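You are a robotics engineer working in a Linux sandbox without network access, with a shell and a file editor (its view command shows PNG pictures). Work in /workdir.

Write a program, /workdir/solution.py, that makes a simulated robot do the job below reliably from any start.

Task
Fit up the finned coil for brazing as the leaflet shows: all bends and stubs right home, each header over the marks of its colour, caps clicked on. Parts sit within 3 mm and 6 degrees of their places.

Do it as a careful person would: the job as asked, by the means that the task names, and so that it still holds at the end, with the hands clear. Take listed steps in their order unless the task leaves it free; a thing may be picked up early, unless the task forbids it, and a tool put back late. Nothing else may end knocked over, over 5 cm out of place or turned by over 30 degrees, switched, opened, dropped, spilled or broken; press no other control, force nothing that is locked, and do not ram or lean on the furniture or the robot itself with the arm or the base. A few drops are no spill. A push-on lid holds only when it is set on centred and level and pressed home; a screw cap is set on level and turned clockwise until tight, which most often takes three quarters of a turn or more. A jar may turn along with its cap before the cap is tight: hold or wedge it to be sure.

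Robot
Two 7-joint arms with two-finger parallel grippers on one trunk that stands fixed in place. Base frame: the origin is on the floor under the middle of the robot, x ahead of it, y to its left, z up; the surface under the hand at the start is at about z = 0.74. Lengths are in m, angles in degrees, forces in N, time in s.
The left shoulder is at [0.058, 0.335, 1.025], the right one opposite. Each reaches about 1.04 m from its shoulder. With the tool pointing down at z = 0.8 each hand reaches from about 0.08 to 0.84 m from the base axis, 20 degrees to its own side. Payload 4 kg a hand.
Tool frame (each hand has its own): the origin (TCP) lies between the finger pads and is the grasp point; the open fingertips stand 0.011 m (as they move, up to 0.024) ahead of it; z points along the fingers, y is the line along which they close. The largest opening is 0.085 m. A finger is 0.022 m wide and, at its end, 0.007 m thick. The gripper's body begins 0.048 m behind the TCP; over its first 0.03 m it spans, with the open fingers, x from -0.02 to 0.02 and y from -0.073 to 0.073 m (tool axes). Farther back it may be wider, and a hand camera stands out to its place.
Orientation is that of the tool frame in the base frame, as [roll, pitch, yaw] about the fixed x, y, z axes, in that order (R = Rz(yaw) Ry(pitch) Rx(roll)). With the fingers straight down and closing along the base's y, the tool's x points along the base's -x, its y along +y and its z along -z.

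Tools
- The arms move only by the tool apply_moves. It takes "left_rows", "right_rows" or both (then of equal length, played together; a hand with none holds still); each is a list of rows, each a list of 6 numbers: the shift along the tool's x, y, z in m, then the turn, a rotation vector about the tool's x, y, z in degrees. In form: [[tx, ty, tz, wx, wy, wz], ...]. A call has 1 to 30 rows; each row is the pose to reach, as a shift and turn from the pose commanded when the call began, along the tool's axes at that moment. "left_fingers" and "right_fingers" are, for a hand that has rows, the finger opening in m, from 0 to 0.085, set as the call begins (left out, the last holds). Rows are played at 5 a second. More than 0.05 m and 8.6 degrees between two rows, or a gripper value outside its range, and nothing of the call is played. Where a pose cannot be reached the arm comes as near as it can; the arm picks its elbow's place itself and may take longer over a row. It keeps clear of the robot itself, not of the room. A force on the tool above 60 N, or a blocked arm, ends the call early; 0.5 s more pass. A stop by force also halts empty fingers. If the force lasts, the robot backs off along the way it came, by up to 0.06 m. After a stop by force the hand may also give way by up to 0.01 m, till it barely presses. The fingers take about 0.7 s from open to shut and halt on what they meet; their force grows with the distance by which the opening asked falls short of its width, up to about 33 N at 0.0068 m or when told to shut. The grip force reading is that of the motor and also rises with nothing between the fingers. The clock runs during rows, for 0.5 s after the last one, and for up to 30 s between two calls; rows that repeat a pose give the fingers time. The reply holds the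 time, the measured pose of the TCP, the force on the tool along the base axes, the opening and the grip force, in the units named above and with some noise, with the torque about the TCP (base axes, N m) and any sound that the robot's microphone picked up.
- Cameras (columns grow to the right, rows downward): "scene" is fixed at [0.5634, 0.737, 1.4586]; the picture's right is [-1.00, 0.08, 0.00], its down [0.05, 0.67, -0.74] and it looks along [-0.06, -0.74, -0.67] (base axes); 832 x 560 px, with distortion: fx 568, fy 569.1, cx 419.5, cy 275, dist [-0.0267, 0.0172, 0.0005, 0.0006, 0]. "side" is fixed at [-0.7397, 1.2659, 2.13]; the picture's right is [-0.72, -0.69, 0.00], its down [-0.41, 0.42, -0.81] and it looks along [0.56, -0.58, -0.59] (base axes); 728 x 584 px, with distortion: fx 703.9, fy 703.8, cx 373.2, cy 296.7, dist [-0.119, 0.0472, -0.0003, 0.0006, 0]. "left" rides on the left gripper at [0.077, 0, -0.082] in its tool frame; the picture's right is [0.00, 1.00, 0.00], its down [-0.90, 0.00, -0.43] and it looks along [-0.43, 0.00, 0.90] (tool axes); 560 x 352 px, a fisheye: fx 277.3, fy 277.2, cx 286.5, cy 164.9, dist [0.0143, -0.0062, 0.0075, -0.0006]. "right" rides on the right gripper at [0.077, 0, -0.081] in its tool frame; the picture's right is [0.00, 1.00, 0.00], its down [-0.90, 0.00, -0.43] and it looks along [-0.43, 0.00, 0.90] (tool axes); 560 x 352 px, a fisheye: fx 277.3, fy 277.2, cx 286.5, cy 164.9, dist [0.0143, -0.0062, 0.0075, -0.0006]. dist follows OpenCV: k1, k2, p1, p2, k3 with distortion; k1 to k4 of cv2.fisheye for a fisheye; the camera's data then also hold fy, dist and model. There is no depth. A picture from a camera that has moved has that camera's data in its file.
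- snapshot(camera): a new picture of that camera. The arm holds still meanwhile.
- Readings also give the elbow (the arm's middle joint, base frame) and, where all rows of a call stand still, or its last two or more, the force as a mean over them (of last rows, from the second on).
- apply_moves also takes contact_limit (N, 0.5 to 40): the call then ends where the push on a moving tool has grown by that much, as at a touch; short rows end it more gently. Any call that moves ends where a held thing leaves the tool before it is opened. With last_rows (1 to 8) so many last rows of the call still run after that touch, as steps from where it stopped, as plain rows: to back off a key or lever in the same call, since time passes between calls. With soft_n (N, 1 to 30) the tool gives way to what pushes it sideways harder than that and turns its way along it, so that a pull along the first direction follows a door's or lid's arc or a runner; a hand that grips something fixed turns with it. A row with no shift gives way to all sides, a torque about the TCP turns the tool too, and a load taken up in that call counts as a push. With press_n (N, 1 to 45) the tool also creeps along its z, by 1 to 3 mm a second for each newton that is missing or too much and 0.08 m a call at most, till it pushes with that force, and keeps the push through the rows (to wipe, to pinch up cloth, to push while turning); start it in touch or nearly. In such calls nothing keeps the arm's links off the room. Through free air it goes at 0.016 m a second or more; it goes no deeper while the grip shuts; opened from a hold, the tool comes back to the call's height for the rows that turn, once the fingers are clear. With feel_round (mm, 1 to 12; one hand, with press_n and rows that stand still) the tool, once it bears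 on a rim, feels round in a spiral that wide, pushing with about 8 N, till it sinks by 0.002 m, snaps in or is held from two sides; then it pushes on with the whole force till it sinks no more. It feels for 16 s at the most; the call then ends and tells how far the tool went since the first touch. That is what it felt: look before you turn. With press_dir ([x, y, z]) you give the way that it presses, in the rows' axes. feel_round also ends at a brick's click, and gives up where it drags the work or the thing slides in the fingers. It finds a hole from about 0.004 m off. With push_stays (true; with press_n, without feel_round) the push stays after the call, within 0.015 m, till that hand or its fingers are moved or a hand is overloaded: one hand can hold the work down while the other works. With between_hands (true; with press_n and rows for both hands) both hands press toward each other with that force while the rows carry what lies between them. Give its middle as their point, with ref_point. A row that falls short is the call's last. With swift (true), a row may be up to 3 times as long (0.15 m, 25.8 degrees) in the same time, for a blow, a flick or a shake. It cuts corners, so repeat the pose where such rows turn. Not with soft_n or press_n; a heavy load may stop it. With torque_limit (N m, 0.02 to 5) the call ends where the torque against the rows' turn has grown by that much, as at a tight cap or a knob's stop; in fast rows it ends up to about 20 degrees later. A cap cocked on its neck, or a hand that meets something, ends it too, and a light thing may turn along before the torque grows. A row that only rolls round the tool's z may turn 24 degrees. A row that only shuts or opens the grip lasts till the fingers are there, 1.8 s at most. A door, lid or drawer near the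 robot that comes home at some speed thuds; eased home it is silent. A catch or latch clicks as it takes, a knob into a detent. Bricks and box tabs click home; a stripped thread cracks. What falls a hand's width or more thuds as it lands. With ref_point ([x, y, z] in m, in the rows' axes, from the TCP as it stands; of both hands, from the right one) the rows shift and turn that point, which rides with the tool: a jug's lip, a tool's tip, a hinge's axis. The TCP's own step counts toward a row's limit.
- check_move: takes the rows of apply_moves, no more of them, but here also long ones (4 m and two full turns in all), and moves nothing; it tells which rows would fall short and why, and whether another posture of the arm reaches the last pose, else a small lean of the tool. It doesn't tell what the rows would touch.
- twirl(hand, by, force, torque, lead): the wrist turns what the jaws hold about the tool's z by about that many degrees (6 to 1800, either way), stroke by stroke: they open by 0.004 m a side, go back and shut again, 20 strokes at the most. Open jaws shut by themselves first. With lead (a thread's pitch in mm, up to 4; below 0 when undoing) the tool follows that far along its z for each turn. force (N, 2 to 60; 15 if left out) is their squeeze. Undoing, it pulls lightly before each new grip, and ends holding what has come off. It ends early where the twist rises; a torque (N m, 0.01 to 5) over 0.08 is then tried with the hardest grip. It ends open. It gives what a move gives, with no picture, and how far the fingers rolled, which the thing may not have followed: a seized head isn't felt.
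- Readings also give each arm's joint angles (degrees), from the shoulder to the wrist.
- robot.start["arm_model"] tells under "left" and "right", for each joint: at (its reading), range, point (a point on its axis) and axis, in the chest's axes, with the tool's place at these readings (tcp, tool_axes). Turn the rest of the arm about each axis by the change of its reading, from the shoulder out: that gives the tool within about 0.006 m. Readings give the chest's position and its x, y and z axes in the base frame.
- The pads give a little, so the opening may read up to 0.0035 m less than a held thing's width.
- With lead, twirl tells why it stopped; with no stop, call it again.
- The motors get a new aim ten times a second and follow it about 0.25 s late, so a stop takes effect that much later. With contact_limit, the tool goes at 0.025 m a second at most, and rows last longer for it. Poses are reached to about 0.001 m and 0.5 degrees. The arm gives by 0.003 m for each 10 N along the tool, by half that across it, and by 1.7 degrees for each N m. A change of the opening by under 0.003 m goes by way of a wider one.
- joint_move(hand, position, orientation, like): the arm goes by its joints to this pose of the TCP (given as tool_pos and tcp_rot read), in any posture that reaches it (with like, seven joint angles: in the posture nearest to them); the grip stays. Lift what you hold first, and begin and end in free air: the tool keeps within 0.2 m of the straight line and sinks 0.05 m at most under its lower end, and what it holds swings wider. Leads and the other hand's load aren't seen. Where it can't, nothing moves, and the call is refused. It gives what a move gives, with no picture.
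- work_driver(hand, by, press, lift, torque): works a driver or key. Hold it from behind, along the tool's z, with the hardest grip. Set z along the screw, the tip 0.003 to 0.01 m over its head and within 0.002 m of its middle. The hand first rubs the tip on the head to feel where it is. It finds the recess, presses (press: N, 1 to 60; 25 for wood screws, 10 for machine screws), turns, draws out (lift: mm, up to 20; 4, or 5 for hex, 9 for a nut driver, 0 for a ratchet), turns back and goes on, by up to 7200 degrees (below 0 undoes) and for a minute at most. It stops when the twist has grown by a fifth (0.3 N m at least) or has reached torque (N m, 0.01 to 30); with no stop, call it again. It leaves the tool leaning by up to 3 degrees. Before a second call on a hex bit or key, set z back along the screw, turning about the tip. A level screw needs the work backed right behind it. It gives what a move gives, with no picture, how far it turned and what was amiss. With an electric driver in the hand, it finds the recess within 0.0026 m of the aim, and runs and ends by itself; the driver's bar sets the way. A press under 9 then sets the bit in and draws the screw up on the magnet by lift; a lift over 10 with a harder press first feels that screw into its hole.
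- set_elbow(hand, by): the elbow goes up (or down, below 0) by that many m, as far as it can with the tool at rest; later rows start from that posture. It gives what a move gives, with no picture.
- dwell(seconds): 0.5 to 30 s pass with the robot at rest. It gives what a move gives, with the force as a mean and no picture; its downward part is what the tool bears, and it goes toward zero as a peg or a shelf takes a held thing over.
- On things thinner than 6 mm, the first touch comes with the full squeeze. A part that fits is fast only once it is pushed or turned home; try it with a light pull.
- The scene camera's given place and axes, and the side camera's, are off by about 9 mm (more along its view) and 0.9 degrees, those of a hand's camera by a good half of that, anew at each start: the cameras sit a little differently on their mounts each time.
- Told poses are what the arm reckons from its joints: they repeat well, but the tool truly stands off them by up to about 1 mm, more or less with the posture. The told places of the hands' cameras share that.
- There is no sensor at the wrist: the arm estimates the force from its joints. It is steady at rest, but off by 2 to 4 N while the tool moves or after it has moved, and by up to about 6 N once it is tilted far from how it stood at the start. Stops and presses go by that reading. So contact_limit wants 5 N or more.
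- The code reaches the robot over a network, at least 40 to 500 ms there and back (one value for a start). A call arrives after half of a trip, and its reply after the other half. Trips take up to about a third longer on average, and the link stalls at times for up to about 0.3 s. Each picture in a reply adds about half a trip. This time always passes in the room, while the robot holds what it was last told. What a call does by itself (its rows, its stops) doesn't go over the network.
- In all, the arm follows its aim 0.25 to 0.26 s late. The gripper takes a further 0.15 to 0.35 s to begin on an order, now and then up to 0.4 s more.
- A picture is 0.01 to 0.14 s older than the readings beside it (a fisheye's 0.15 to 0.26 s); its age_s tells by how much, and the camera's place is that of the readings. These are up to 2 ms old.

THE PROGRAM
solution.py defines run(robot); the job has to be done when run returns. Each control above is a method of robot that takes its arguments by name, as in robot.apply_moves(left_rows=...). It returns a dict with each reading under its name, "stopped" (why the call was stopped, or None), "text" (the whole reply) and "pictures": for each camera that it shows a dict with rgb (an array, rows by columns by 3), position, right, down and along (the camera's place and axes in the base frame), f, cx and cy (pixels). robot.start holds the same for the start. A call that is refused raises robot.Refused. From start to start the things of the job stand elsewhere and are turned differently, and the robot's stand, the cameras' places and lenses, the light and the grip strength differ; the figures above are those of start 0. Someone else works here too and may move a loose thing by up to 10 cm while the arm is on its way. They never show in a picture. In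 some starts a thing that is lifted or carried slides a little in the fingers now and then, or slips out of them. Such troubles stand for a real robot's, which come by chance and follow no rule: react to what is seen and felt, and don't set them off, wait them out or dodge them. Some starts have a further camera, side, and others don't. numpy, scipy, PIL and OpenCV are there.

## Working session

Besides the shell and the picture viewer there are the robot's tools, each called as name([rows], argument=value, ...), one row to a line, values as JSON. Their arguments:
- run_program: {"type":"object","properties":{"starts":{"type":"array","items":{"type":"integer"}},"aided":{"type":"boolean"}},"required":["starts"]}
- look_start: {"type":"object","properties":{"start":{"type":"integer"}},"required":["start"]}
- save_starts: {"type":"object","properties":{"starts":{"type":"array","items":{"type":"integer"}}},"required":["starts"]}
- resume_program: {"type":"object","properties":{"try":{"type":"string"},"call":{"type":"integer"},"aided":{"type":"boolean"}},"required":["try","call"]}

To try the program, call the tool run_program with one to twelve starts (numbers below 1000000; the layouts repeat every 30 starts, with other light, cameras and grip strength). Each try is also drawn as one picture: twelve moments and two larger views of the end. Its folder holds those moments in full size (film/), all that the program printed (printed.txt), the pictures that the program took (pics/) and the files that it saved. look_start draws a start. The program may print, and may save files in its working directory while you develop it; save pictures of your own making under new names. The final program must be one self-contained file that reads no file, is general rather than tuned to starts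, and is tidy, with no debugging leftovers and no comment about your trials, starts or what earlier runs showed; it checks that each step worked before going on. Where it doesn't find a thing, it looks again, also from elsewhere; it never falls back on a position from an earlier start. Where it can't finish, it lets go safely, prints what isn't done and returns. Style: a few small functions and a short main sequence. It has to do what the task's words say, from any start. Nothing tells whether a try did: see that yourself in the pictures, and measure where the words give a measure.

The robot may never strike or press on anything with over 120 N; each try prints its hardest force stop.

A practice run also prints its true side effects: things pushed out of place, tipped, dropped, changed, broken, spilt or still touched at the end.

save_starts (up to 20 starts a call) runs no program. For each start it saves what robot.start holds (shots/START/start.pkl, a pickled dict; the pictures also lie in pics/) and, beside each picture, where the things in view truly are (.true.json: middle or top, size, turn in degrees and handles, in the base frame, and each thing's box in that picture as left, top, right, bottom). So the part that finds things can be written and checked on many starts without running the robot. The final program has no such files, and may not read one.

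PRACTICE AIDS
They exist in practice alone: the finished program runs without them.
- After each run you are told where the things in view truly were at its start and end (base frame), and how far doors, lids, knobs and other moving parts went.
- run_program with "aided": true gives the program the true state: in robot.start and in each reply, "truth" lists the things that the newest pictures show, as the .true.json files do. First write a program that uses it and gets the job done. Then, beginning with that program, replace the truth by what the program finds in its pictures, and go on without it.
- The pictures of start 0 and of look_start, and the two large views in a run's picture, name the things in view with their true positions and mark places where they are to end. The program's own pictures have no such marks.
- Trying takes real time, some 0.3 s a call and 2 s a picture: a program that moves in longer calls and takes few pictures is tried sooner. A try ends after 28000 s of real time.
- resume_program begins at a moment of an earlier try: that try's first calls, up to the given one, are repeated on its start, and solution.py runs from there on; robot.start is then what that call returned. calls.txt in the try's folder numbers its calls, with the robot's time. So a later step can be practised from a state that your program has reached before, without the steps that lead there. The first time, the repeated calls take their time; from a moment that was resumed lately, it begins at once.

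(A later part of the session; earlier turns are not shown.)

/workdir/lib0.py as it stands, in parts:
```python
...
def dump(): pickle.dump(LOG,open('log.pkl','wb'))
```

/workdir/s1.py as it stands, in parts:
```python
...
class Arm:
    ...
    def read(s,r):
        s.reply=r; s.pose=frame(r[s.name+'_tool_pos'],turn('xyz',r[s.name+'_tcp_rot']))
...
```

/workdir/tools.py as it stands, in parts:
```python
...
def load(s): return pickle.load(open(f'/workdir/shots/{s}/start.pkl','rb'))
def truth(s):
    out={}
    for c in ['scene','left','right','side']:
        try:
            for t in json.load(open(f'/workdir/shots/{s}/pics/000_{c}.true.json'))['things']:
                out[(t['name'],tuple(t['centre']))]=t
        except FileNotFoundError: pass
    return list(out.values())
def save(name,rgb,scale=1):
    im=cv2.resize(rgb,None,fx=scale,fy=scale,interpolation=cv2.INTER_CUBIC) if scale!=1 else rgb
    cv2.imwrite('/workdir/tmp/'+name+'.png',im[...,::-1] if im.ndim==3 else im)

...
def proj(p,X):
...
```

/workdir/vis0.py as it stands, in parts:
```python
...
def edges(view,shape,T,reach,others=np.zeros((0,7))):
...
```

View /workdir/tmp/a.png

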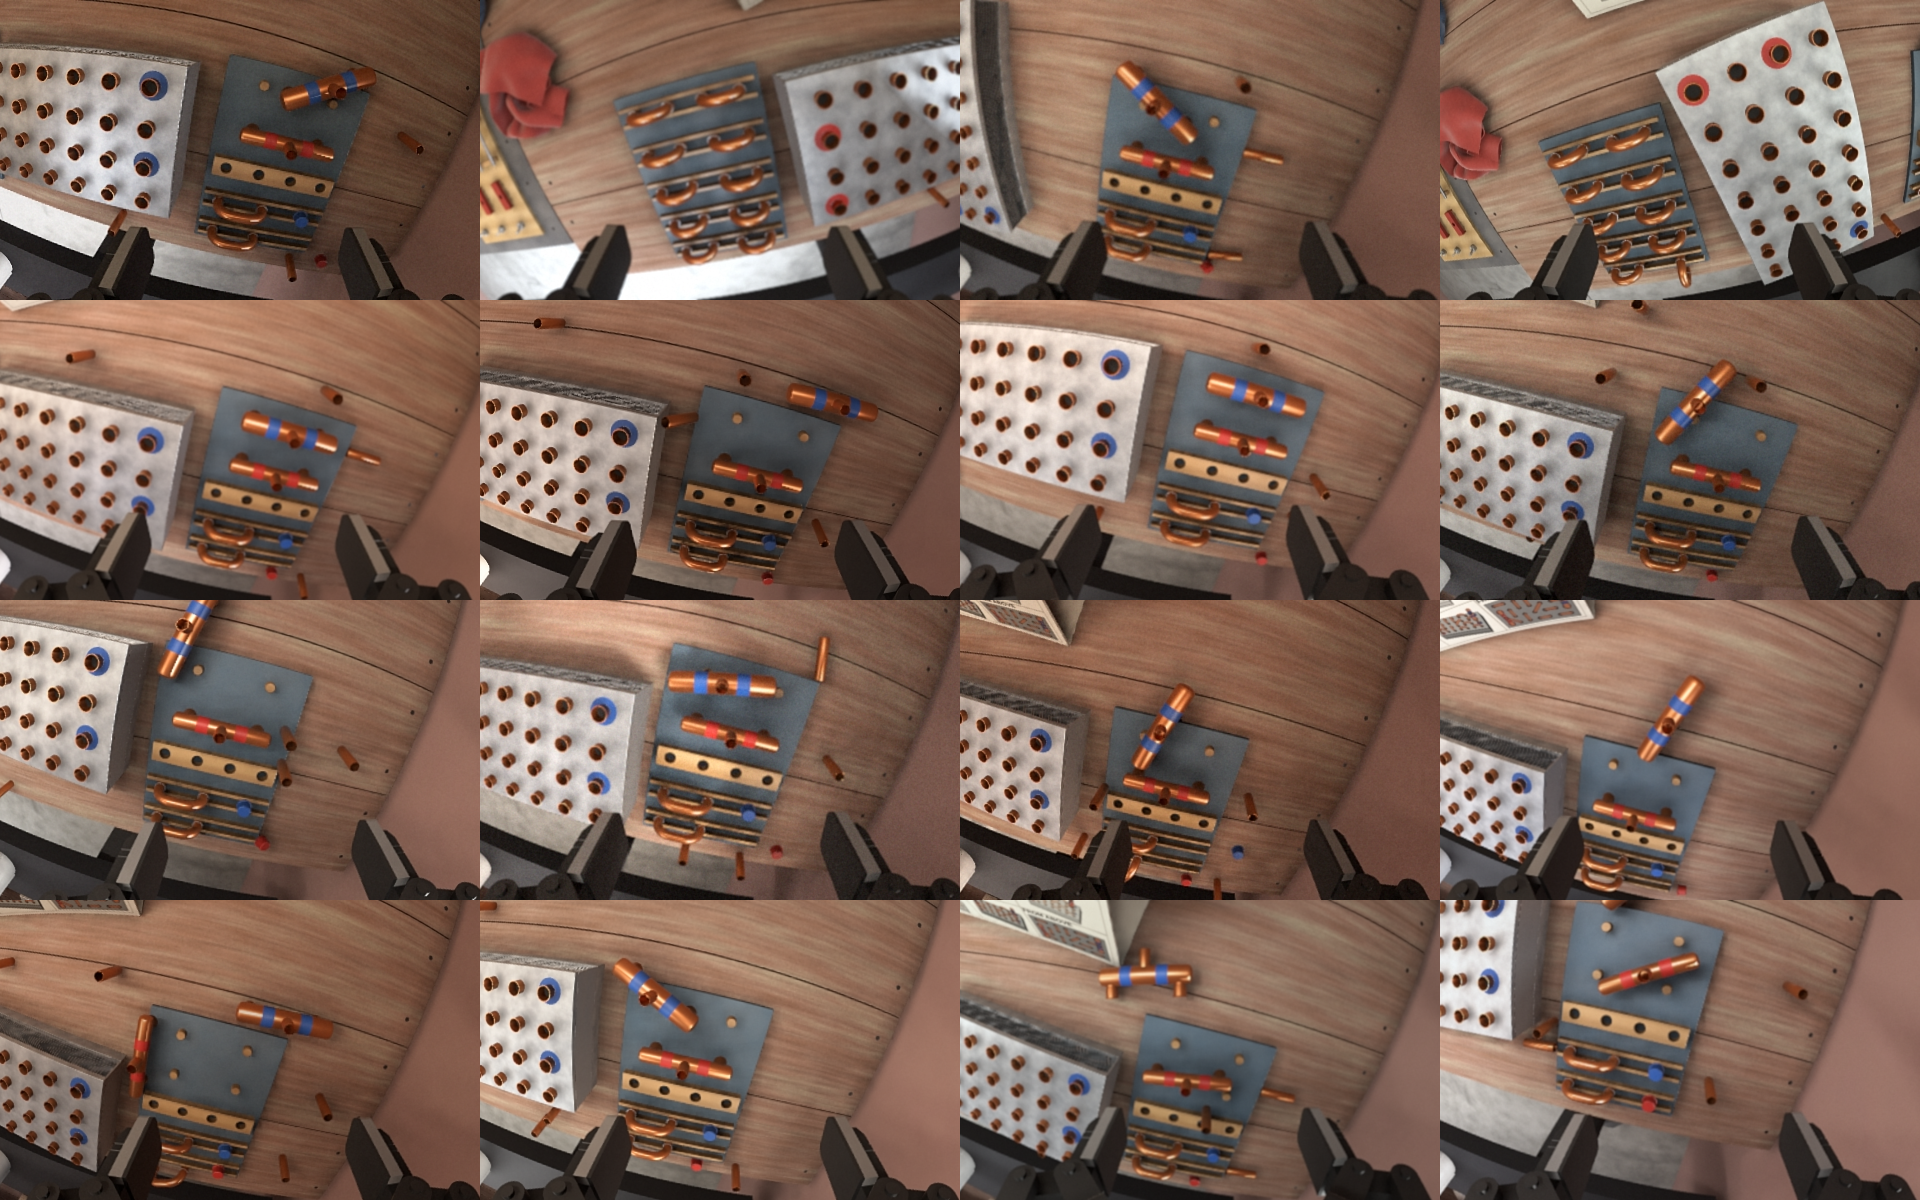

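```bash
cd /workdir && cat > c1.py <<'EOF'
import pickle,numpy as np,cv2
from tools import *
from scipy.spatial.transform import Rotation as Rot
np.set_printoptions(precision=2,suppress=True,linewidth=200)
def samp(p,X):
    uv=proj(p,X).astype(np.float32); ok=(uv[:,0]>20)&(uv[:,0]<540)&(uv[:,1]>5)&(uv[:,1]<210)&((X-p['position'])@p['along']>0)
    im=cv2.GaussianBlur(p['rgb'].astype(np.float32),(0,0),0.7)
    return cv2.remap(im,uv[None],None,cv2.INTER_LINEAR)[0][ok]
def ch(c): 
    L=np.log(c+4); return np.c_[L[:,0]-L[:,1],L[:,1]-L[:,2],c[:,1]]
for s in list(range(13))+[29]:
    L=pickle.load(open(f'sv/{s}.pkl','rb')); t=[t for t in truth(s) if 'coil' in t['name']][0]
    R=Rot.from_euler('z',t.get('turned',t.get('turn',t.get('yaw'))),degrees=True).as_matrix()
    plate=np.array([[(c-2.5)*.05,(r-1)*.05,0] for c in range(6) for r in range(3)])@R.T+[*t['centre'][:2],.8305]
    g=np.array([[x,y,.74] for x in np.arange(.3,.9,.01) for y in np.arange(-.5,.6,.01)])
    for h in ('right','left'):
        P=[l[3] for l in L if l[0]==h]
        pl=[ch(samp(p,plate)) for p in P]; w=[ch(samp(p,g)) for p in P]
        wa=np.vstack(w); wa=wa[wa[:,0]>0.2]
        print(s,h[0],'plate',np.median(np.vstack(pl),0),'wood',np.median(wa,0),np.percentile(wa[:,0],[10,90]),np.percentile(wa[:,1],[10,90]),'per view',np.array([np.median(x[:,2]) for x in pl if len(x)>8]).round(), np.array([np.median(x[:,1]) for x in pl if len(x)>8]))
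EOF
python3 -c "
from tools import *
print(truth(0)[0])"; python3 c1.py
```

```text
{'name': 'finned coil', 'centre': [0.575, -0.002, 0.792], 'size': [0.372, 0.206, 0.104], 'yaw': -87.0, 'tilt': 0, 'foot_top_z': [0.74, 0.844], 'box': [283, 256, 410, 355]}
0 r plate [  0.07   0.07 175.98] wood [ 0.32  0.26 75.84] [0.23 0.57] [0.15 0.46] per view [192. 191. 168. 176.] [0.09 0.05 0.04 0.03]
0 l plate [  0.03   0.02 175.62] wood [ 0.29  0.22 91.6 ] [0.21 0.52] [0.13 0.36] per view [165. 178. 177. 139. 154.] [ 0.06  0.06  0.03 -0.01 -0.  ]
1 r plate [  0.05   0.06 202.41] wood [  0.28   0.22 103.  ] [0.23 0.42] [0.19 0.36] per view [215. 204. 165. 210.] [0.06 0.06 0.06 0.05]
1 l plate [  0.     0.03 205.76] wood [  0.25   0.2  107.29] [0.21 0.51] [0.18 0.46] per view [204. 183. 207. 201. 237.] [0.04 0.02 0.01 0.03 0.02]
2 r plate [  0.06   0.04 200.01] wood [  0.31   0.22 109.07] [0.24 0.51] [0.15 0.37] per view [229. 237. 218. 174. 170. 197.] [0.05 0.05 0.02 0.03 0.03 0.07]
2 l plate [  0.05   0.04 216.56] wood [  0.29   0.22 132.13] [0.23 0.5 ] [0.15 0.35] per view [242. 231. 209. 200. 191. 236.] [0.07 0.05 0.05 0.01 0.03 0.  ]
3 r plate [  0.09   0.07 166.01] wood [ 0.34  0.23 85.78] [0.26 0.59] [0.21 0.47] per view [193. 166. 161. 183. 156. 152.] [0.07 0.07 0.07 0.05 0.06 0.07]
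3 l plate [  0.07   0.07 177.2 ] wood [  0.32   0.23 103.48] [0.24 0.57] [0.2  0.45] per view [183. 171. 194. 153. 164. 202.] [0.06 0.06 0.06 0.08 0.06 0.07]
4 r plate [  0.06   0.05 226.37] wood [  0.29   0.2  124.38] [0.23 0.48] [0.17 0.36] per view [220. 235. 209. 238.] [0.06 0.05 0.04 0.04]
4 l plate [  0.08   0.03 214.61] wood [  0.3    0.18 123.42] [0.24 0.54] [0.15 0.37] per view [224. 199. 230. 217.] [0.03 0.03 0.01 0.02]
5 r plate [  0.03   0.03 194.79] wood [ 0.27  0.2  98.5 ] [0.22 0.51] [0.18 0.41] per view [226. 214. 181. 169. 161. 197.] [0.03 0.03 0.04 0.07 0.03 0.04]
5 l plate [  0.06   0.05 184.81] wood [  0.3    0.22 110.63] [0.24 0.53] [0.19 0.4 ] per view [223. 206. 197. 149. 157. 182.] [0.06 0.06 0.05 0.05 0.05 0.04]
6 r plate [  0.04   0.05 210.07] wood [ 0.29  0.21 90.96] [0.23 0.46] [0.17 0.38] per view [203. 250. 206. 211. 207.] [0.06 0.04 0.04 0.05 0.05]
6 l plate [  0.06   0.06 167.06] wood [ 0.29  0.22 81.81] [0.23 0.53] [0.19 0.44] per view [197. 198. 118. 162. 186.] [0.06 0.06 0.06 0.06 0.06]
7 r plate [  0.04   0.03 203.14] wood [  0.28   0.2  102.75] [0.23 0.52] [0.16 0.4 ] per view [219. 204. 228. 205. 191. 184.] [0.04 0.04 0.03 0.02 0.03 0.04]
7 l plate [  0.04   0.05 194.29] wood [  0.28   0.21 113.13] [0.22 0.52] [0.19 0.44] per view [198. 213. 178. 230. 182. 212.] [0.05 0.05 0.05 0.04 0.04 0.05]
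8 r plate [  0.1    0.08 175.02] wood [ 0.35  0.25 88.37] [0.28 0.49] [0.22 0.41] per view [184. 188. 188. 157. 166. 167.] [0.09 0.08 0.08 0.06 0.07 0.08]
8 l plate [  0.12   0.1  174.26] wood [ 0.37  0.27 92.59] [0.28 0.57] [0.22 0.47] per view [178. 157. 193. 159. 174. 173.] [0.11 0.1  0.1  0.09 0.1  0.1 ]
9 r plate [  0.02   0.02 232.17] wood [  0.26   0.17 118.22] [0.22 0.32] [0.14 0.26] per view [238. 235. 206. 206. 239.] [ 0.03  0.04 -0.02 -0.    0.03]
9 l plate [  0.03   0.04 200.45] wood [  0.28   0.23 110.79] [0.23 0.43] [0.2  0.35] per view [216. 187. 203. 184. 184. 218.] [0.08 0.07 0.05 0.04 0.03 0.01]
10 r plate [  0.09   0.07 178.45] wood [ 0.33  0.25 98.58] [0.27 0.46] [0.22 0.4 ] per view [235. 201. 133. 166.] [0.03 0.07 0.08 0.08]
10 l plate [  0.07   0.08 190.33] wood [  0.3    0.25 122.68] [0.25 0.49] [0.22 0.42] per view [228. 218. 191. 168. 186. 149.] [0.01 0.08 0.08 0.07 0.08 0.08]
11 r plate [  0.03   0.05 224.33] wood [  0.27   0.2  112.24] [0.22 0.44] [0.19 0.37] per view [245. 246. 218. 217. 221.] [0.06 0.06 0.04 0.03 0.04]
11 l plate [  0.06   0.06 198.81] wood [  0.29   0.22 112.53] [0.23 0.49] [0.2  0.41] per view [217. 207. 182. 193. 196. 192.] [0.07 0.07 0.05 0.06 0.07 0.06]
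12 r plate [ -0.01   0.01 193.23] wood [  0.24   0.17 101.77] [0.21 0.45] [0.16 0.36] per view [235. 220. 175. 154. 173. 200.] [0.   0.01 0.01 0.01 0.   0.01]
12 l plate [  0.1    0.05 194.13] wood [  0.33   0.21 119.03] [0.26 0.54] [0.17 0.38] per view [231. 215. 189. 148. 176. 189.] [0.05 0.05 0.05 0.11 0.04 0.04]
29 r plate [ -0.01  -0.   241.79] wood [ 0.27  0.16 96.79] [0.22 0.36] [0.09 0.29] per view [236. 254. 226. 245.] [-0. -0.  0. -0.]
29 l plate [  0.    -0.   240.51] wood [  0.27   0.15 111.52] [0.22 0.48] [0.12 0.34] per view [238. 210. 255. 238.] [-0.01 -0.01 -0.   -0.02]
```

```bash
mkdir -p /workdir/src && cd /workdir && cat > src/a_geo.py <<'EOF'
"""Fits up a finned coil for brazing: return bends, stubs, headers and caps, as its leaflet shows.

Poses are 4 x 4 matrices in the base frame, lengths in m, angles in degrees.
"""
import itertools

import cv2
import numpy as np
from scipy import ndimage
from scipy.spatial.transform import Rotation

BENCH = 0.74
UP = np.array([0.0, 0.0, 1.0])
COPPER, RED, BLUE, PALE = range(4)


# ---------------------------------------------------------------- geometry

def unit(v):
    return v / (np.linalg.norm(v, axis=-1, keepdims=True) + 1e-12)


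def frame(position=(0, 0, 0), axes=np.eye(3)):
    pose = np.eye(4)
    pose[:3, :3], pose[:3, 3] = axes, position
    return pose


def turn(axes, angles):
    return frame(axes=Rotation.from_euler(axes, angles, degrees=True).as_matrix())


def twist(x):
    """The pose of a shift and a rotation vector (radians)."""
    return frame(x[:3], Rotation.from_rotvec(x[3:6]).as_matrix())


def untwist(pose):
    return np.r_[pose[:3, 3], Rotation.from_matrix(pose[:3, :3]).as_rotvec()]


def nudged(pose, x):
    """The pose shifted, and turned about its own origin, along the base axes."""
    return frame(pose[:3, 3] + x[:3], twist(x)[:3, :3] @ pose[:3, :3])


def carry(pose, points):
    return points @ np.swapaxes(pose[..., :3, :3], -1, -2) + pose[..., None, :3, 3]


def lattice(*axes):
    return np.stack(np.meshgrid(*axes, indexing='ij'), -1).reshape(-1, len(axes))


def fill(low, high, step):
    return lattice(*[np.linspace(a, b, int(np.ceil((b - a) / step)) + 1) for a, b in zip(low, high)])


def ring(axis, count):
    first = unit(np.cross(axis, [0.3, 0.9, 0.1]))
    angle = np.linspace(0, 2 * np.pi, count, endpoint=False)[:, None]
    return np.cos(angle) * first + np.sin(angle) * np.cross(axis, first)


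def hits_tubes(eye, points, tubes):
    """Whether the ray through each point meets any tube (two ends and a radius)."""
    ray, along = unit(points - eye), unit(tubes[:, 3:6] - tubes[:, :3])
    length, offset = np.linalg.norm(tubes[:, 3:6] - tubes[:, :3], axis=1), eye - tubes[:, :3]
    start, slope = (offset * along).sum(1), ray @ along.T + 1e-9
    a, b = 1 - slope ** 2 + 1e-9, ray @ offset.T - slope * start
    square = b * b - a * ((offset ** 2).sum(1) - start ** 2 - tubes[:, 6] ** 2)
    root = np.sqrt(np.maximum(square, 0))
    ends = (-start - 0.0005) / slope, (length + 0.0005 - start) / slope
    near, far = np.maximum((-b - root) / a, np.minimum(*ends)), np.minimum((-b + root) / a, np.maximum(*ends))
    return ((square > 0) & (near < far) & (far > 0)).any(1)


def behind_box(eye, points, pose, low, high):
    """Whether a box hides each point from the eye."""
    inverse = np.linalg.inv(pose)
    start, ray = carry(inverse, eye)[0], (points - eye) @ pose[:3, :3] + 1e-9
    a, b = (low - start) / ray, (high - start) / ray
    return np.maximum(np.minimum(a, b).max(1), 0) < np.minimum(np.maximum(a, b).min(1), 1)
EOF
cat > src/b_shapes.py <<'EOF'


# ---------------------------------------------------------------- the things of the job

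class Shape:
    """Pipes (path, radius, colour), sampled as the cameras and the fingers meet them."""

    def __init__(self, *pipes):
        tubes, curves, skin = [], [], []
        for path, radius, colour in pipes:
            path = np.array(path, float)
            for a, b in zip(path, path[1:]):
                count = max(1, round(np.linalg.norm(b - a) / 0.003))
                middles = [a + (b - a) * (i + 0.5) / count for i in range(count)]
                tubes.append([*a, *b, radius])
                curves += [[*p, *unit(b - a), radius, colour] for p in middles]
                skin += [p + r * ring(unit(b - a), 12) for p in [a, *middles, b] for r in (radius, radius / 2)]
            for end, inner in ((path[0], path[1]), (path[-1], path[-2])):
                axis = unit(end - inner)
                curves += [[*(end + radius * e), *np.cross(axis, e), 0, colour] for e in ring(axis, 18)]
        self.tubes, self.curves, self.skin = np.array(tubes), np.array(curves), np.vstack(skin)

    def tubes_at(self, pose):
        return np.c_[carry(pose, self.tubes[:, :3]), carry(pose, self.tubes[:, 3:6]), self.tubes[:, 6]]

    def distance(self, points):
        """How far each point, given in the shape's own frame, lies outside it."""
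        start, span = self.tubes[:, :3], self.tubes[:, 3:6] - self.tubes[:, :3]
        length = np.linalg.norm(span, axis=1)
        offset = points[..., None, :] - start
        along = (offset * unit(span)).sum(-1)
        across = np.sqrt(np.maximum((offset ** 2).sum(-1) - along ** 2, 0)) - self.tubes[:, 6]
        beyond = abs(along - length / 2) - length / 2
        return (np.hypot(np.maximum(across, 0), np.maximum(beyond, 0)) + np.minimum(np.maximum(across, beyond), 0)).min(-1)

    def template(self):
        """Points (x, y, z, colour, weight) that should show its colours and, weighed down, that should not."""
        cores = self.curves[self.curves[:, 6] > 0][::2]
        inside = np.vstack([np.c_[c[:3] + 0.5 * c[6] * ring(c[3:6], 3), [c[7]] * 3] for c in cores])
        around = fill(self.skin.min(0) - 0.009, self.skin.max(0) + 0.009, 0.007)
        around = around[abs(self.distance(around) - 0.008) < 0.002]
        around = around[np.linspace(0, len(around) - 1, 40).astype(int)]
        nearest = np.linalg.norm(around[:, None] - cores[:, :3], axis=2).argmin(1)
        return np.r_[np.c_[inside, np.full(len(inside), 1 / len(inside))],
                     np.c_[around, cores[nearest, 7], np.full(len(around), -0.8 / len(around))]]


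class Kind(Shape):
    """A kind of part. Its origin is under its middle, as it is fitted."""

    def __init__(self, name, count, pipes, leans):
        super().__init__(*pipes)
        self.name, self.count, self.leans = name, count, leans


def bend(name, count, half):
    arc = [(half - 0.025 + 0.025 * np.cos(a), 0, 0.021 + 0.025 * np.sin(a)) for a in np.linspace(0, np.pi / 2, 6)]
    side = [(half, 0, 0)] + arc
    path = side + [(-x, y, z) for x, y, z in side[::-1] if x > 1e-6]
    return Kind(name, count, [(path, 0.008, COPPER)], (0, 90))


def header(name, colour, radius):
    height = radius + 0.017
    stops = (-0.0645, -0.0335, -0.0175, 0.0175, 0.0335, 0.0645)
    body = [([(a, 0, height), (b, 0, height)], radius, colour if i % 2 else COPPER)
            for i, (a, b) in enumerate(zip(stops, stops[1:]))]
    feet = [([(x, 0, 0), (x, 0, 0.02)], 0.0095, COPPER) for x in (-0.05, 0.05)]
    nipple = ([(0, 0, height + radius - 0.003), (0, 0, height + radius + 0.024)], 0.008, COPPER)
    return Kind(name, 1, body + feet + [nipple], (0, 85))


def cap(name, colour):
    pipes = [([(0, 0, 0), (0, 0, 0.003)], 0.0114, colour), ([(0, 0, 0.003), (0, 0, 0.0167)], 0.0103, colour)]
    return Kind(name, 1, pipes, (0, 90))


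LONG, SHORT = bend('long bend', 2, 0.025 * np.sqrt(2)), bend('short bend', 10, 0.025)
STUB = Kind('stub', 4, [([(0, 0, 0), (0, 0, 0.062)], 0.008, COPPER)], (0, 25, 50, 75, 90))
RED_HEADER, BLUE_HEADER = header('red header', RED, 0.011), header('blue header', BLUE, 0.014)
RED_CAP, BLUE_CAP = cap('red cap', RED), cap('blue cap', BLUE)
KINDS = (BLUE_HEADER, RED_HEADER, LONG, SHORT, STUB, RED_CAP, BLUE_CAP)

# The coil's frame lies in the middle of its socket rims; columns count along x from the red end, rows along y.
RIMS = BENCH + 0.104
COIL_BOX = np.array([-0.186, -0.103, -0.104]), np.array([0.186, 0.103, -0.0135])
RED_MARKS, BLUE_MARKS = ((0, 0), (0, 2)), ((6, 1), (6, 3))


def socket(column, row):
    return np.array([(column - 3) * 0.05, (row - 1.5) * 0.05, 0.0])


SOCKET_PLACES = np.array([socket(*place) for place in lattice(range(7), range(4))])
SOCKETS = Shape(*[([p - 0.0135 * UP, p], 0.0095, COPPER) for p in SOCKET_PLACES])
LEAFLET_BOX = np.array([0, -0.212, 0]), np.array([0.002, 0.212, 0.305])
LEAFLET_LEAN = turn('y', 30)


def gripper_boxes(opening):
    """Boxes (low corner, high corner) in the tool frame that enclose the hand."""
    inner = opening / 2
    tip = np.interp(opening, (0, 0.04, 0.065, 0.085), (0.024, 0.022, 0.018, 0.011))
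    finger = [((-0.011, inner, tip - 0.02), (0.011, inner + 0.009, tip)),
              ((-0.011, inner, tip - 0.043), (0.011, inner + 0.014, tip - 0.02)),
              ((-0.017, inner, tip - 0.07), (0.017, inner + 0.034, tip - 0.04))]
    mirrored = [((a[0], -b[1], a[2]), (b[0], -a[1], b[2])) for a, b in finger]
    body = [((-0.02, -0.066 - inner / 4, -0.1), (0.02, 0.066 + inner / 4, -0.05)),
            ((-0.056, -0.04, -0.135), (0.04, 0.04, -0.085)),
            ((0.04, -0.018, -0.135), (0.101, 0.018, -0.083)),
            ((-0.047, -0.047, -0.19), (0.087, 0.047, -0.135)),
            ((-0.05, -0.05, -0.36), (0.05, 0.05, -0.19))]
    return np.array(finger + mirrored + body)
EOF
cat > src/c_view.py <<'EOF'


# ---------------------------------------------------------------- seeing

def ramp(value, low, high):
    return np.clip((value - low) / (high - low), 0, 1)


class View:
    """A picture of a hand camera, with what each pixel's colour says. mount is the camera's shared correction."""

    def __init__(self, picture, hand, opening, mount):
        self.lens, self.hand, self.mount = picture, hand, mount
        self.told = frame(picture['position'], np.c_[picture['right'], picture['down'], picture['along']])
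        self.rgb = cv2.GaussianBlur(picture['rgb'].astype(np.float32), (0, 0), 0.7)
        red, green, blue = np.moveaxis(np.log(self.rgb + 4), 2, 0)
        warm, yellow = red - green, green - blue
        self.colours = np.dstack([ramp(warm + yellow, 0.75, 1.15) * ramp(yellow / np.maximum(warm, 0.1), 0.3, 0.5) * ramp(warm, 0.3, 0.5),
                                  ramp(warm, 0.55, 0.8) * ramp(yellow / np.maximum(warm, 0.1), 0.45, 0.25),
                                  ramp(-warm - yellow, 0.45, 0.75),
                                  ramp(abs(warm), 0.22, 0.12) * ramp(green, 4.0, 4.6)])
        self.clear = np.pad(np.ones(np.subtract(warm.shape, 8), np.uint8), 4)
        for low, high in gripper_boxes(opening)[:6]:
            corners = self.pixels(carry(hand, fill(low - 0.001, high + 0.001, 0.02)))
            cv2.fillConvexPoly(self.clear, cv2.convexHull(corners.astype(np.int32)), 0)

    @property
    def camera(self):
        return self.told @ twist(self.mount)

    def pixels(self, points):
        camera, lens = self.camera.astype(np.float32), self.lens
        x, y, z = np.moveaxis((points.astype(np.float32) - camera[:3, 3]) @ camera[:3, :3], -1, 0)
        radius = np.hypot(x, y) + 1e-9
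        angle = np.arctan2(radius, z)
        scale = angle * np.polyval(np.float32([*lens['dist'][::-1], 1]), np.minimum(angle, 1.3) ** 2) / radius
        return np.stack([lens['f'] * x * scale + lens['cx'], lens['fy'] * y * scale + lens['cy']], -1).astype(np.float32)

    def sees(self, points, screens):
        """Which points are in plain sight, and their pixels. screens are boxes (pose, low, high) that may hide them."""
        eye = self.camera[:3, 3]
        column, row = np.clip(self.pixels(points).round().astype(int), 0, np.subtract(self.clear.shape[::-1], 1)).T
        seen = (self.clear[row, column] > 0) & (np.hypot(column - self.lens['cx'], row - self.lens['cy']) < self.lens['f'])
        for screen in screens:
            seen[seen] = ~behind_box(eye, points[seen], *screen)
        return seen, (row[seen], column[seen])


def evidence(views, points, screens=()):
    """For each point and colour, how well the views that see it agree on that colour, from 0 to 1."""
    total, count = np.zeros((len(points), 4), np.float32), np.zeros((len(points), 1), np.float32)
    for view in views:
        near = np.flatnonzero(((points[:, :2] - view.camera[:2, 3]) ** 2).sum(1) < 0.5 ** 2)
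        seen, pixels = view.sees(points[near], screens)
        total[near[seen]] += view.colours[pixels]
        count[near[seen]] += 1
    return (total / (count + 0.5)) ** 2


class Field:
    """The evidence of some views, on a grid."""

    def __init__(self, views, low, high, step, screens=()):
        axes = [np.arange(a, b + step / 2, step) for a, b in zip(low, high)]
        self.low, self.step = np.array(low), step
        self.values = evidence(views, lattice(*axes), screens).reshape(*map(len, axes), 4)

    def match(self, template, poses, spots):
        """The best score of the template at each spot (x, y), and the pose that gives it."""
        margin = int(np.ceil(abs(carry(poses, template[:, :3])[..., :2]).max() / self.step)) + 1
        values = np.pad(self.values, ((margin, margin), (margin, margin), (1, 1), (0, 0)))
        strides = np.array(values.strides[:3]) // values.itemsize
        base = (((spots - self.low[:2]) / self.step).round().astype(int) + margin) @ strides[:2]
        scores = []
        for pose in poses:
            cells = ((carry(pose, template[:, :3]) - self.low * UP) / self.step).round().astype(int)
            cells[:, 2] = np.clip(cells[:, 2] + 1, 0, values.shape[2] - 1)
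            scores.append(values.take(base[:, None] + cells @ strides + template[:, 3].astype(int)) @ template[:, 4])
        best = poses[np.argmax(scores, 0)]
        best[:, :2, 3] += spots
        return np.max(scores, 0), best


HUES = np.array([[1, -0.5, -0.5], [1, -1, 0], [-0.7, 0, 0.7]], np.float32)


def outline(view, shape, pose, reach, screens=(), others=np.zeros((0, 7))):
    """Points of the shape's outline in a view: their places, normals per pixel, and where and how clearly an edge lies."""
    eye, curves = view.camera[:3, 3], shape.curves
    middle = carry(pose, curves[:, :3])
    normal = np.cross(curves[:, 3:6] @ pose[:3, :3].T, unit(middle - eye))
    keep = np.tile(np.linalg.norm(normal, axis=1) > 0.25, 2)
    normal, curves = np.r_[unit(normal), -unit(normal)], np.r_[curves, curves]
    points = np.r_[middle, middle] + normal * curves[:, 6:7]
    for gap in (0.003, -0.002):
        keep[keep] = view.sees((points + gap * normal)[keep], screens)[0]
    for gap in (0.0015, 0.003):
        keep[keep] = ~hits_tubes(eye, (points + gap * normal)[keep], np.r_[shape.tubes_at(pose), others])
    points, normal, hue = points[keep], normal[keep], HUES[curves[keep, 7].astype(int)]
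    if not len(points):
        return points, normal, np.zeros(0), np.zeros(0)
    pixel = np.linalg.norm(points - eye, axis=1)[:, None] / view.lens['f']
    steps = np.arange(-int(2 * reach) - 5, int(2 * reach) + 6) / 2
    lines = view.pixels(points[:, None] + (normal * pixel)[:, None] * steps[:, None])
    rgb = cv2.remap(view.rgb, lines, None, cv2.INTER_LINEAR, borderMode=cv2.BORDER_REPLICATE)
    tint = (np.log(rgb + 4) * hue[:, None]).sum(2)
    drop = np.clip(tint[:, :-10] - tint[:, 10:], 0, 0.4)
    score = drop * (np.linalg.norm(np.sqrt(rgb[:, 4:-6]) - np.sqrt(rgb[:, 6:-4]), axis=2)
                    + 5 * np.maximum(tint[:, 4:-6] - tint[:, 6:-4], 0))
    line, peak = np.arange(len(points)), np.clip(score.argmax(1), 1, score.shape[1] - 2)
    before, top, after = (score[line, peak + i] for i in (-1, 0, 1))
    offset = steps[5:-5][peak] + np.clip(0.25 * (before - after) / np.minimum(before - 2 * top + after, -1e-9), -0.5, 0.5)
    return points, normal / pixel, offset, ramp(drop[line, peak], 0.08, 0.28) * (top >= np.maximum(before, after))


def robust_step(slopes, offsets, weights, spread, moved, scale):
    """The step that best explains the offsets, with a prior of that spread about a start that it has moved from."""
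    step, prior = np.zeros(len(spread)), np.diag(np.asarray(spread, float) ** -2)
    for _ in range(4):
        weighed = slopes.T * (0.3 * weights / (1 + ((offsets - slopes @ step) / scale) ** 2))
        step = np.linalg.solve(weighed @ slopes + prior, weighed @ offsets - prior @ moved)
    return step


def fit(views, shape, pose, spread, screens=(), others=np.zeros((0, 7)), reaches=(7, 5, 3, 3), mounts=()):
    """Moves the shape (and any given camera mounts) until its outline lies on the pictures' edges.

    Returns the pose and, for each view, the share of the outline that was found there and that outline's length.
    """
    spread = np.r_[spread, np.tile([0.005] * 3 + [0.01] * 3, len(mounts)), 0.5]
    moved = np.r_[np.zeros(6), *mounts, 0]
    for reach in reaches:
        found = [outline(view, shape, pose, reach, screens, others) for view in views]
        slopes = []
        for view, (points, normal, _, _) in zip(views, found):
            axes, eye = view.camera[:3, :3], view.camera[:3, 3]
            by_mount = -np.c_[normal @ axes, np.cross(points - eye, normal) @ axes]
            slopes.append(np.hstack([normal, np.cross(points - pose[:3, 3], normal),
                                     *[by_mount * (mount is view.mount) for mount in mounts], np.ones((len(points), 1))]))
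        offsets, weights = (np.concatenate([f[i] for f in found]) for i in (2, 3))
        step = robust_step(np.vstack(slopes), offsets, weights, spread, moved, reach / 4)
        pose, moved = nudged(pose, step), moved + np.r_[step[:-1], 0]
        for i, mount in enumerate(mounts):
            mount += step[6 * i + 6:6 * i + 12]
    hits = [(weight * (abs(offset - slope @ step) < 1.2)).sum() for slope, (_, _, offset, weight) in zip(slopes, found)]
    return pose, np.array(hits), np.array([len(slope) for slope in slopes])
EOF
cat > src/d_find.py <<'EOF'


# ---------------------------------------------------------------- finding things

AREA = np.array([0.14, -0.72]), np.array([0.94, 0.64])
FLAT = (0.01, 0.01, 1e-5, 1e-5, 1e-5, 0.1)
FREE = (0.006, 0.006, 0.006, 0.15, 0.15, 0.15)


def weighed(points, colour, weight):
    return np.c_[points, np.full(len(points), colour), np.full(len(points), weight / len(points))]


def find_coil(views):
    """The coil's pose, roughly, from its pale plate, its sockets and its marks; None if it isn't in sight."""
    plate = RIMS + COIL_BOX[1][2]
    field = Field(views, (*AREA[0], plate), (*AREA[1], plate), 0.005)
    around = fill((-0.205, -0.122, 0), (0.205, 0.122, 0), 0.03)
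    marks = [np.vstack([socket(*place) + 0.015 * ring(UP, 6) for place in places]) for places in (RED_MARKS, BLUE_MARKS)]
    template = np.r_[weighed(fill((-0.175, -0.095, 0), (0.175, 0.095, 0), 0.051), PALE, 1), weighed(SOCKET_PLACES, PALE, -0.7),
                     weighed(around[(abs(around[:, :2]) > (0.2, 0.12)).any(1)], PALE, -0.7),
                     weighed(marks[0], RED, 0.5), weighed(marks[1], BLUE, 0.5)]
    pale = ndimage.uniform_filter(field.values[:, :, 0, PALE], 30)
    spots = np.argwhere(pale > 0.6 * pale.max()) * field.step + AREA[0]
    scores, poses = field.match(template, np.array([frame(plate * UP) @ turn('z', a) for a in range(0, 360, 3)]), spots)
    print('coil', scores.max().round(2), end=' ')
    return frame((RIMS - plate) * UP) @ poses[scores.argmax()] if scores.max() > 0.25 else None


def find_leaflet(views, screens):
    """The pose of the leaflet's face, from the middle of its lower edge; None if it isn't in sight."""
    field = Field(views, (0.3, -0.6, BENCH), (1.15, 0.6, BENCH + 0.28), 0.01, screens)
    around = fill((0, -0.232, -0.02), (0, 0.232, 0.325), 0.03)
    face = fill((0, -0.2, 0.012), (0, 0.2, 0.2), 0.04)
    template = np.r_[weighed(face, PALE, 1), weighed(around[(abs(around[:, 1]) > 0.23) & (around[:, 2] < 0.22) | (around[:, 2] < 0)], PALE, -1)]
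    poses = np.array([frame(BENCH * UP) @ turn('z', a) @ LEAFLET_LEAN for a in range(-45, 46, 3)])
    scores, poses = field.match(template, poses, fill((0.4, -0.35), (1.0, 0.35), 0.01))
    print('leaflet', scores.max().round(2), end=' ')
    return poses[scores.argmax()] if scores.max() > 0.2 else None
EOF
cat > off.py <<'EOF'
import pickle,glob,sys,time,os
import numpy as np
from tools import truth,save
exec(''.join(open(f).read() for f in sorted(glob.glob('/workdir/src/[a-y]_*.py'))))
np.set_printoptions(precision=3,suppress=True,linewidth=220)
def survey(s):
    L=pickle.load(open(f'/workdir/sv/{s}.pkl','rb')); M={'right':np.zeros(6),'left':np.zeros(6)}
    return [View(p,T,w,M[h]) for h,T,w,p in L],M
STARTS=sorted(int(os.path.basename(f)[:-4]) for f in glob.glob('/workdir/sv/*.pkl'))
def yaw(T): return np.degrees(np.arctan2(T[1,0],T[0,0]))
EOF
cat > c2.py <<'EOF'
from off import *
out={}
for s in STARTS:
    t0=time.time(); V,M=survey(s); print(s,end=' ')
    T=find_coil(V); t=truth(s)[0]; t1=time.time()
    print('rough',((T[:2,3]-t['centre'][:2])*1e3).round(),round(yaw(T)-t['yaw']),end=' ')
    near=[v for v in V if np.linalg.norm(v.camera[:2,3]-T[:2,3])<0.4]
    T,h,n=fit(near,SOCKETS,T,FLAT,reaches=(8,8,6,4,3,3),mounts=list(M.values())); t2=time.time()
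    Lf=find_leaflet(V,[(T,*COIL_BOX)])
    print(((T[:2,3]-t['centre'][:2])*1e3).round(1),round(yaw(T)-t['yaw'],1),[np.r_[m[:3]*1e3,np.degrees(m[3:])].round(1) for m in M.values()],(h.sum()/n.sum()).round(2),Lf[:2,3],round(np.degrees(np.arctan2(-Lf[0,1],Lf[1,1]))),np.diff([t0,t1,t2,time.time()]).round(1))
    out[s]=(T,Lf,M)
pickle.dump(out,open('tmp/cal.pkl','wb'))
EOF
python3 c2.py
```

```text
0 coil 0.9 rough [ 0. -3.] 0 leaflet 0.43 [-0.1  0.6] -0.2 [array([ 1.8, -4.7, -0.7, -0.2, -0.2, -0.2]), array([-0.4, -3.2,  3.9, -0.1,  0.2, -0.5])] 0.89 [0.83 0.02] 15 [0.6 0.4 0.5]
1 coil 0.76 rough [1. 2.] 1 leaflet 0.68 [ 0.1 -0.3] -0.1 [array([ 3.4, -0.8,  3. ,  0.1, -0.4,  0.3]), array([-1.1, -2.1,  3.1,  0.2, -0.5,  0.2])] 0.92 [0.79 0.15] -3 [0.6 0.3 0.5]
2 coil 0.89 rough [0. 3.] 0 leaflet 0.63 [0.3 0.3] -0.5 [array([ 2.4,  0.4, -2. , -0.5,  0. , -0.4]), array([-1.1,  0. ,  2.6, -0.3, -0.5,  0.2])] 0.93 [ 0.76 -0.04] 12 [0.7 0.5 0.6]
3 coil 0.83 rough [-1. -1.] 0 leaflet 0.52 [ 1.1 -0.1] 0.4 [array([-3.1,  0.1,  8. , -0.2,  0. , -0.2]), array([ 0.3, -3.6,  7.4,  0.3,  0.3, -0.2])] 0.92 [0.77 0.04] 3 [0.7 0.5 0.7]
4 coil 0.79 rough [1. 1.] 0 leaflet 0.54 [-0.4 -0.6] 0.1 [array([ 7.6,  4.9, -1. , -0.4, -0.2,  0.2]), array([ 0.1,  0.8, -0.8, -0.5,  0.4,  0. ])] 0.91 [0.84 0.12] 9 [0.5 0.4 0.6]
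5 coil 0.86 rough [-1.  4.] 0 leaflet 0.57 [-0.8  0.3] 0.2 [array([-2.2,  1.5,  7. , -0. ,  0.2,  0.9]), array([-2. ,  4.5, -7. ,  0.1,  0.4, -0.1])] 0.91 [0.78 0.1 ] -9 [0.7 0.5 0.6]
6 coil 0.72 rough [ 3. -3.] 1 leaflet 0.57 [-0.5 -0.5] -0.1 [array([-4.5, -1.7, -1.6, -0.1, -0.5,  0.3]), array([ 2.4,  1.6, 13.4, -0. ,  0.2, -0.6])] 0.91 [0.81 0.15] 15 [0.6 0.4 0.6]
7 coil 0.81 rough [-4.  2.] 0 leaflet 0.57 [-1.  -0.7] -0.1 [array([ 2.3,  1.9,  3.5, -0.4,  0.1,  0.5]), array([-2.4,  5.8, -0.9,  0. , -0.2,  0.2])] 0.88 [0.83 0.09] 15 [0.5 0.4 0.6]
8 coil 0.85 rough [ 3. -1.] 1 leaflet 0.33 [-0.3 -0.3] 0.5 [array([ -6.2,  -4.6, -10.9,  -0.9,   0.2,  -0.2]), array([-1. ,  2.1, -7.2,  0.3, -0.1,  0.3])] 0.92 [0.71 0.17] -6 [0.2 0.4 0.6]
9 coil 0.86 rough [3. 0.] 1 leaflet 0.78 [ 0. -0.] -0.2 [array([ 5.5, -1.4,  1.7, -0.4, -0.2, -0.6]), array([ 2.5,  1.4,  1. , -0.5,  0. , -0.2])] 0.94 [0.67 0.1 ] 15 [0.6 0.4 0.6]
10 coil 0.81 rough [0. 3.] 0 leaflet 0.58 [-0.1  0. ] 0.1 [array([-4. , -0.7, -1.4, -0.2,  0.2, -0.5]), array([-1.1, -2.4, 12.5, -0.1,  0.1, -0.4])] 0.93 [0.71 0.14] 0 [0.4 0.4 0.6]
11 coil 0.76 rough [-1.  3.] -1 leaflet 0.63 [-0.8 -0.3] 0.2 [array([ 1.5,  0.2,  2.2, -0.5, -0.1, -0.1]), array([-3.5, -0.9, -7.1, -0.3, -0.8, -0.3])] 0.93 [0.77 0.18] -3 [0.5 0.4 0.6]
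12 coil 0.8 rough [ 0. -2.] 1 leaflet 0.58 [-0.3  0.5] 0.5 [array([ -2.2,   3. , -12.7,   0.2,  -0.1,  -0.2]), array([-4.9,  0.2,  7.7,  0.3,  0.2, -0.5])] 0.91 [0.69 0.08] -6 [0.7 0.5 0.6]
29 coil 0.81 rough [1. 3.] 0 leaflet 0.56 [0.5 0. ] -0.2 [array([ 0.1,  1.1, -4.9, -0.1, -0.2,  0.4]), array([-0.7,  2.3, -3.6, -0.2,  0.2,  0. ])] 0.9 [0.85 0.12] 18 [0.6 0.2 0.6]
```

```bash
cd /workdir && cat >> off.py <<'EOF'
CAL=pickle.load(open('/workdir/tmp/cal.pkl','rb'))
def calibrated(s):
    V,M=survey(s); T,Lf,M0=CAL[s]
    for h in M: M[h]+=M0[h]
    return V,T,Lf
def drawbox(im,v,T,lo,hi,col=(0,255,0),k=1):
    c=lattice(*zip(lo,hi))
    for a,b in itertools.combinations(c,2):
        if (a!=b).sum()==1:
            P=carry(T,np.linspace(a,b,20)); uv=v.pixels(P)
            cv2.polylines(im,[(uv*k).round().astype(np.int32)],False,col,1)
def drawshape(im,v,kind,T,col=(0,255,0),k=1,o=(0,0),screens=()):
    P=outline(v,kind,T,2,screens)[0]
    if len(P):
        for q in (v.pixels(P)-o+.5)*k-.5: cv2.circle(im,tuple(q.round().astype(int)),0,col,-1)
EOF
cat > c3.py <<'EOF'
from off import *
ims=[]
for s in (0,2,8,12):
    V,T,Lf=calibrated(s)
    for i in (1,10,7):
        im=V[i].lens['rgb'].copy(); im[V[i].clear==0]//=3; im[V[i].clear==0,1]+=40
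        drawbox(im,V[i],Lf,*LEAFLET_BOX); drawbox(im,V[i],T,*COIL_BOX); ims.append(im)
save('a',np.vstack([np.hstack(ims[i:i+3]) for i in range(0,12,3)]))
EOF
python3 c3.py
```

```text
(no output)
```

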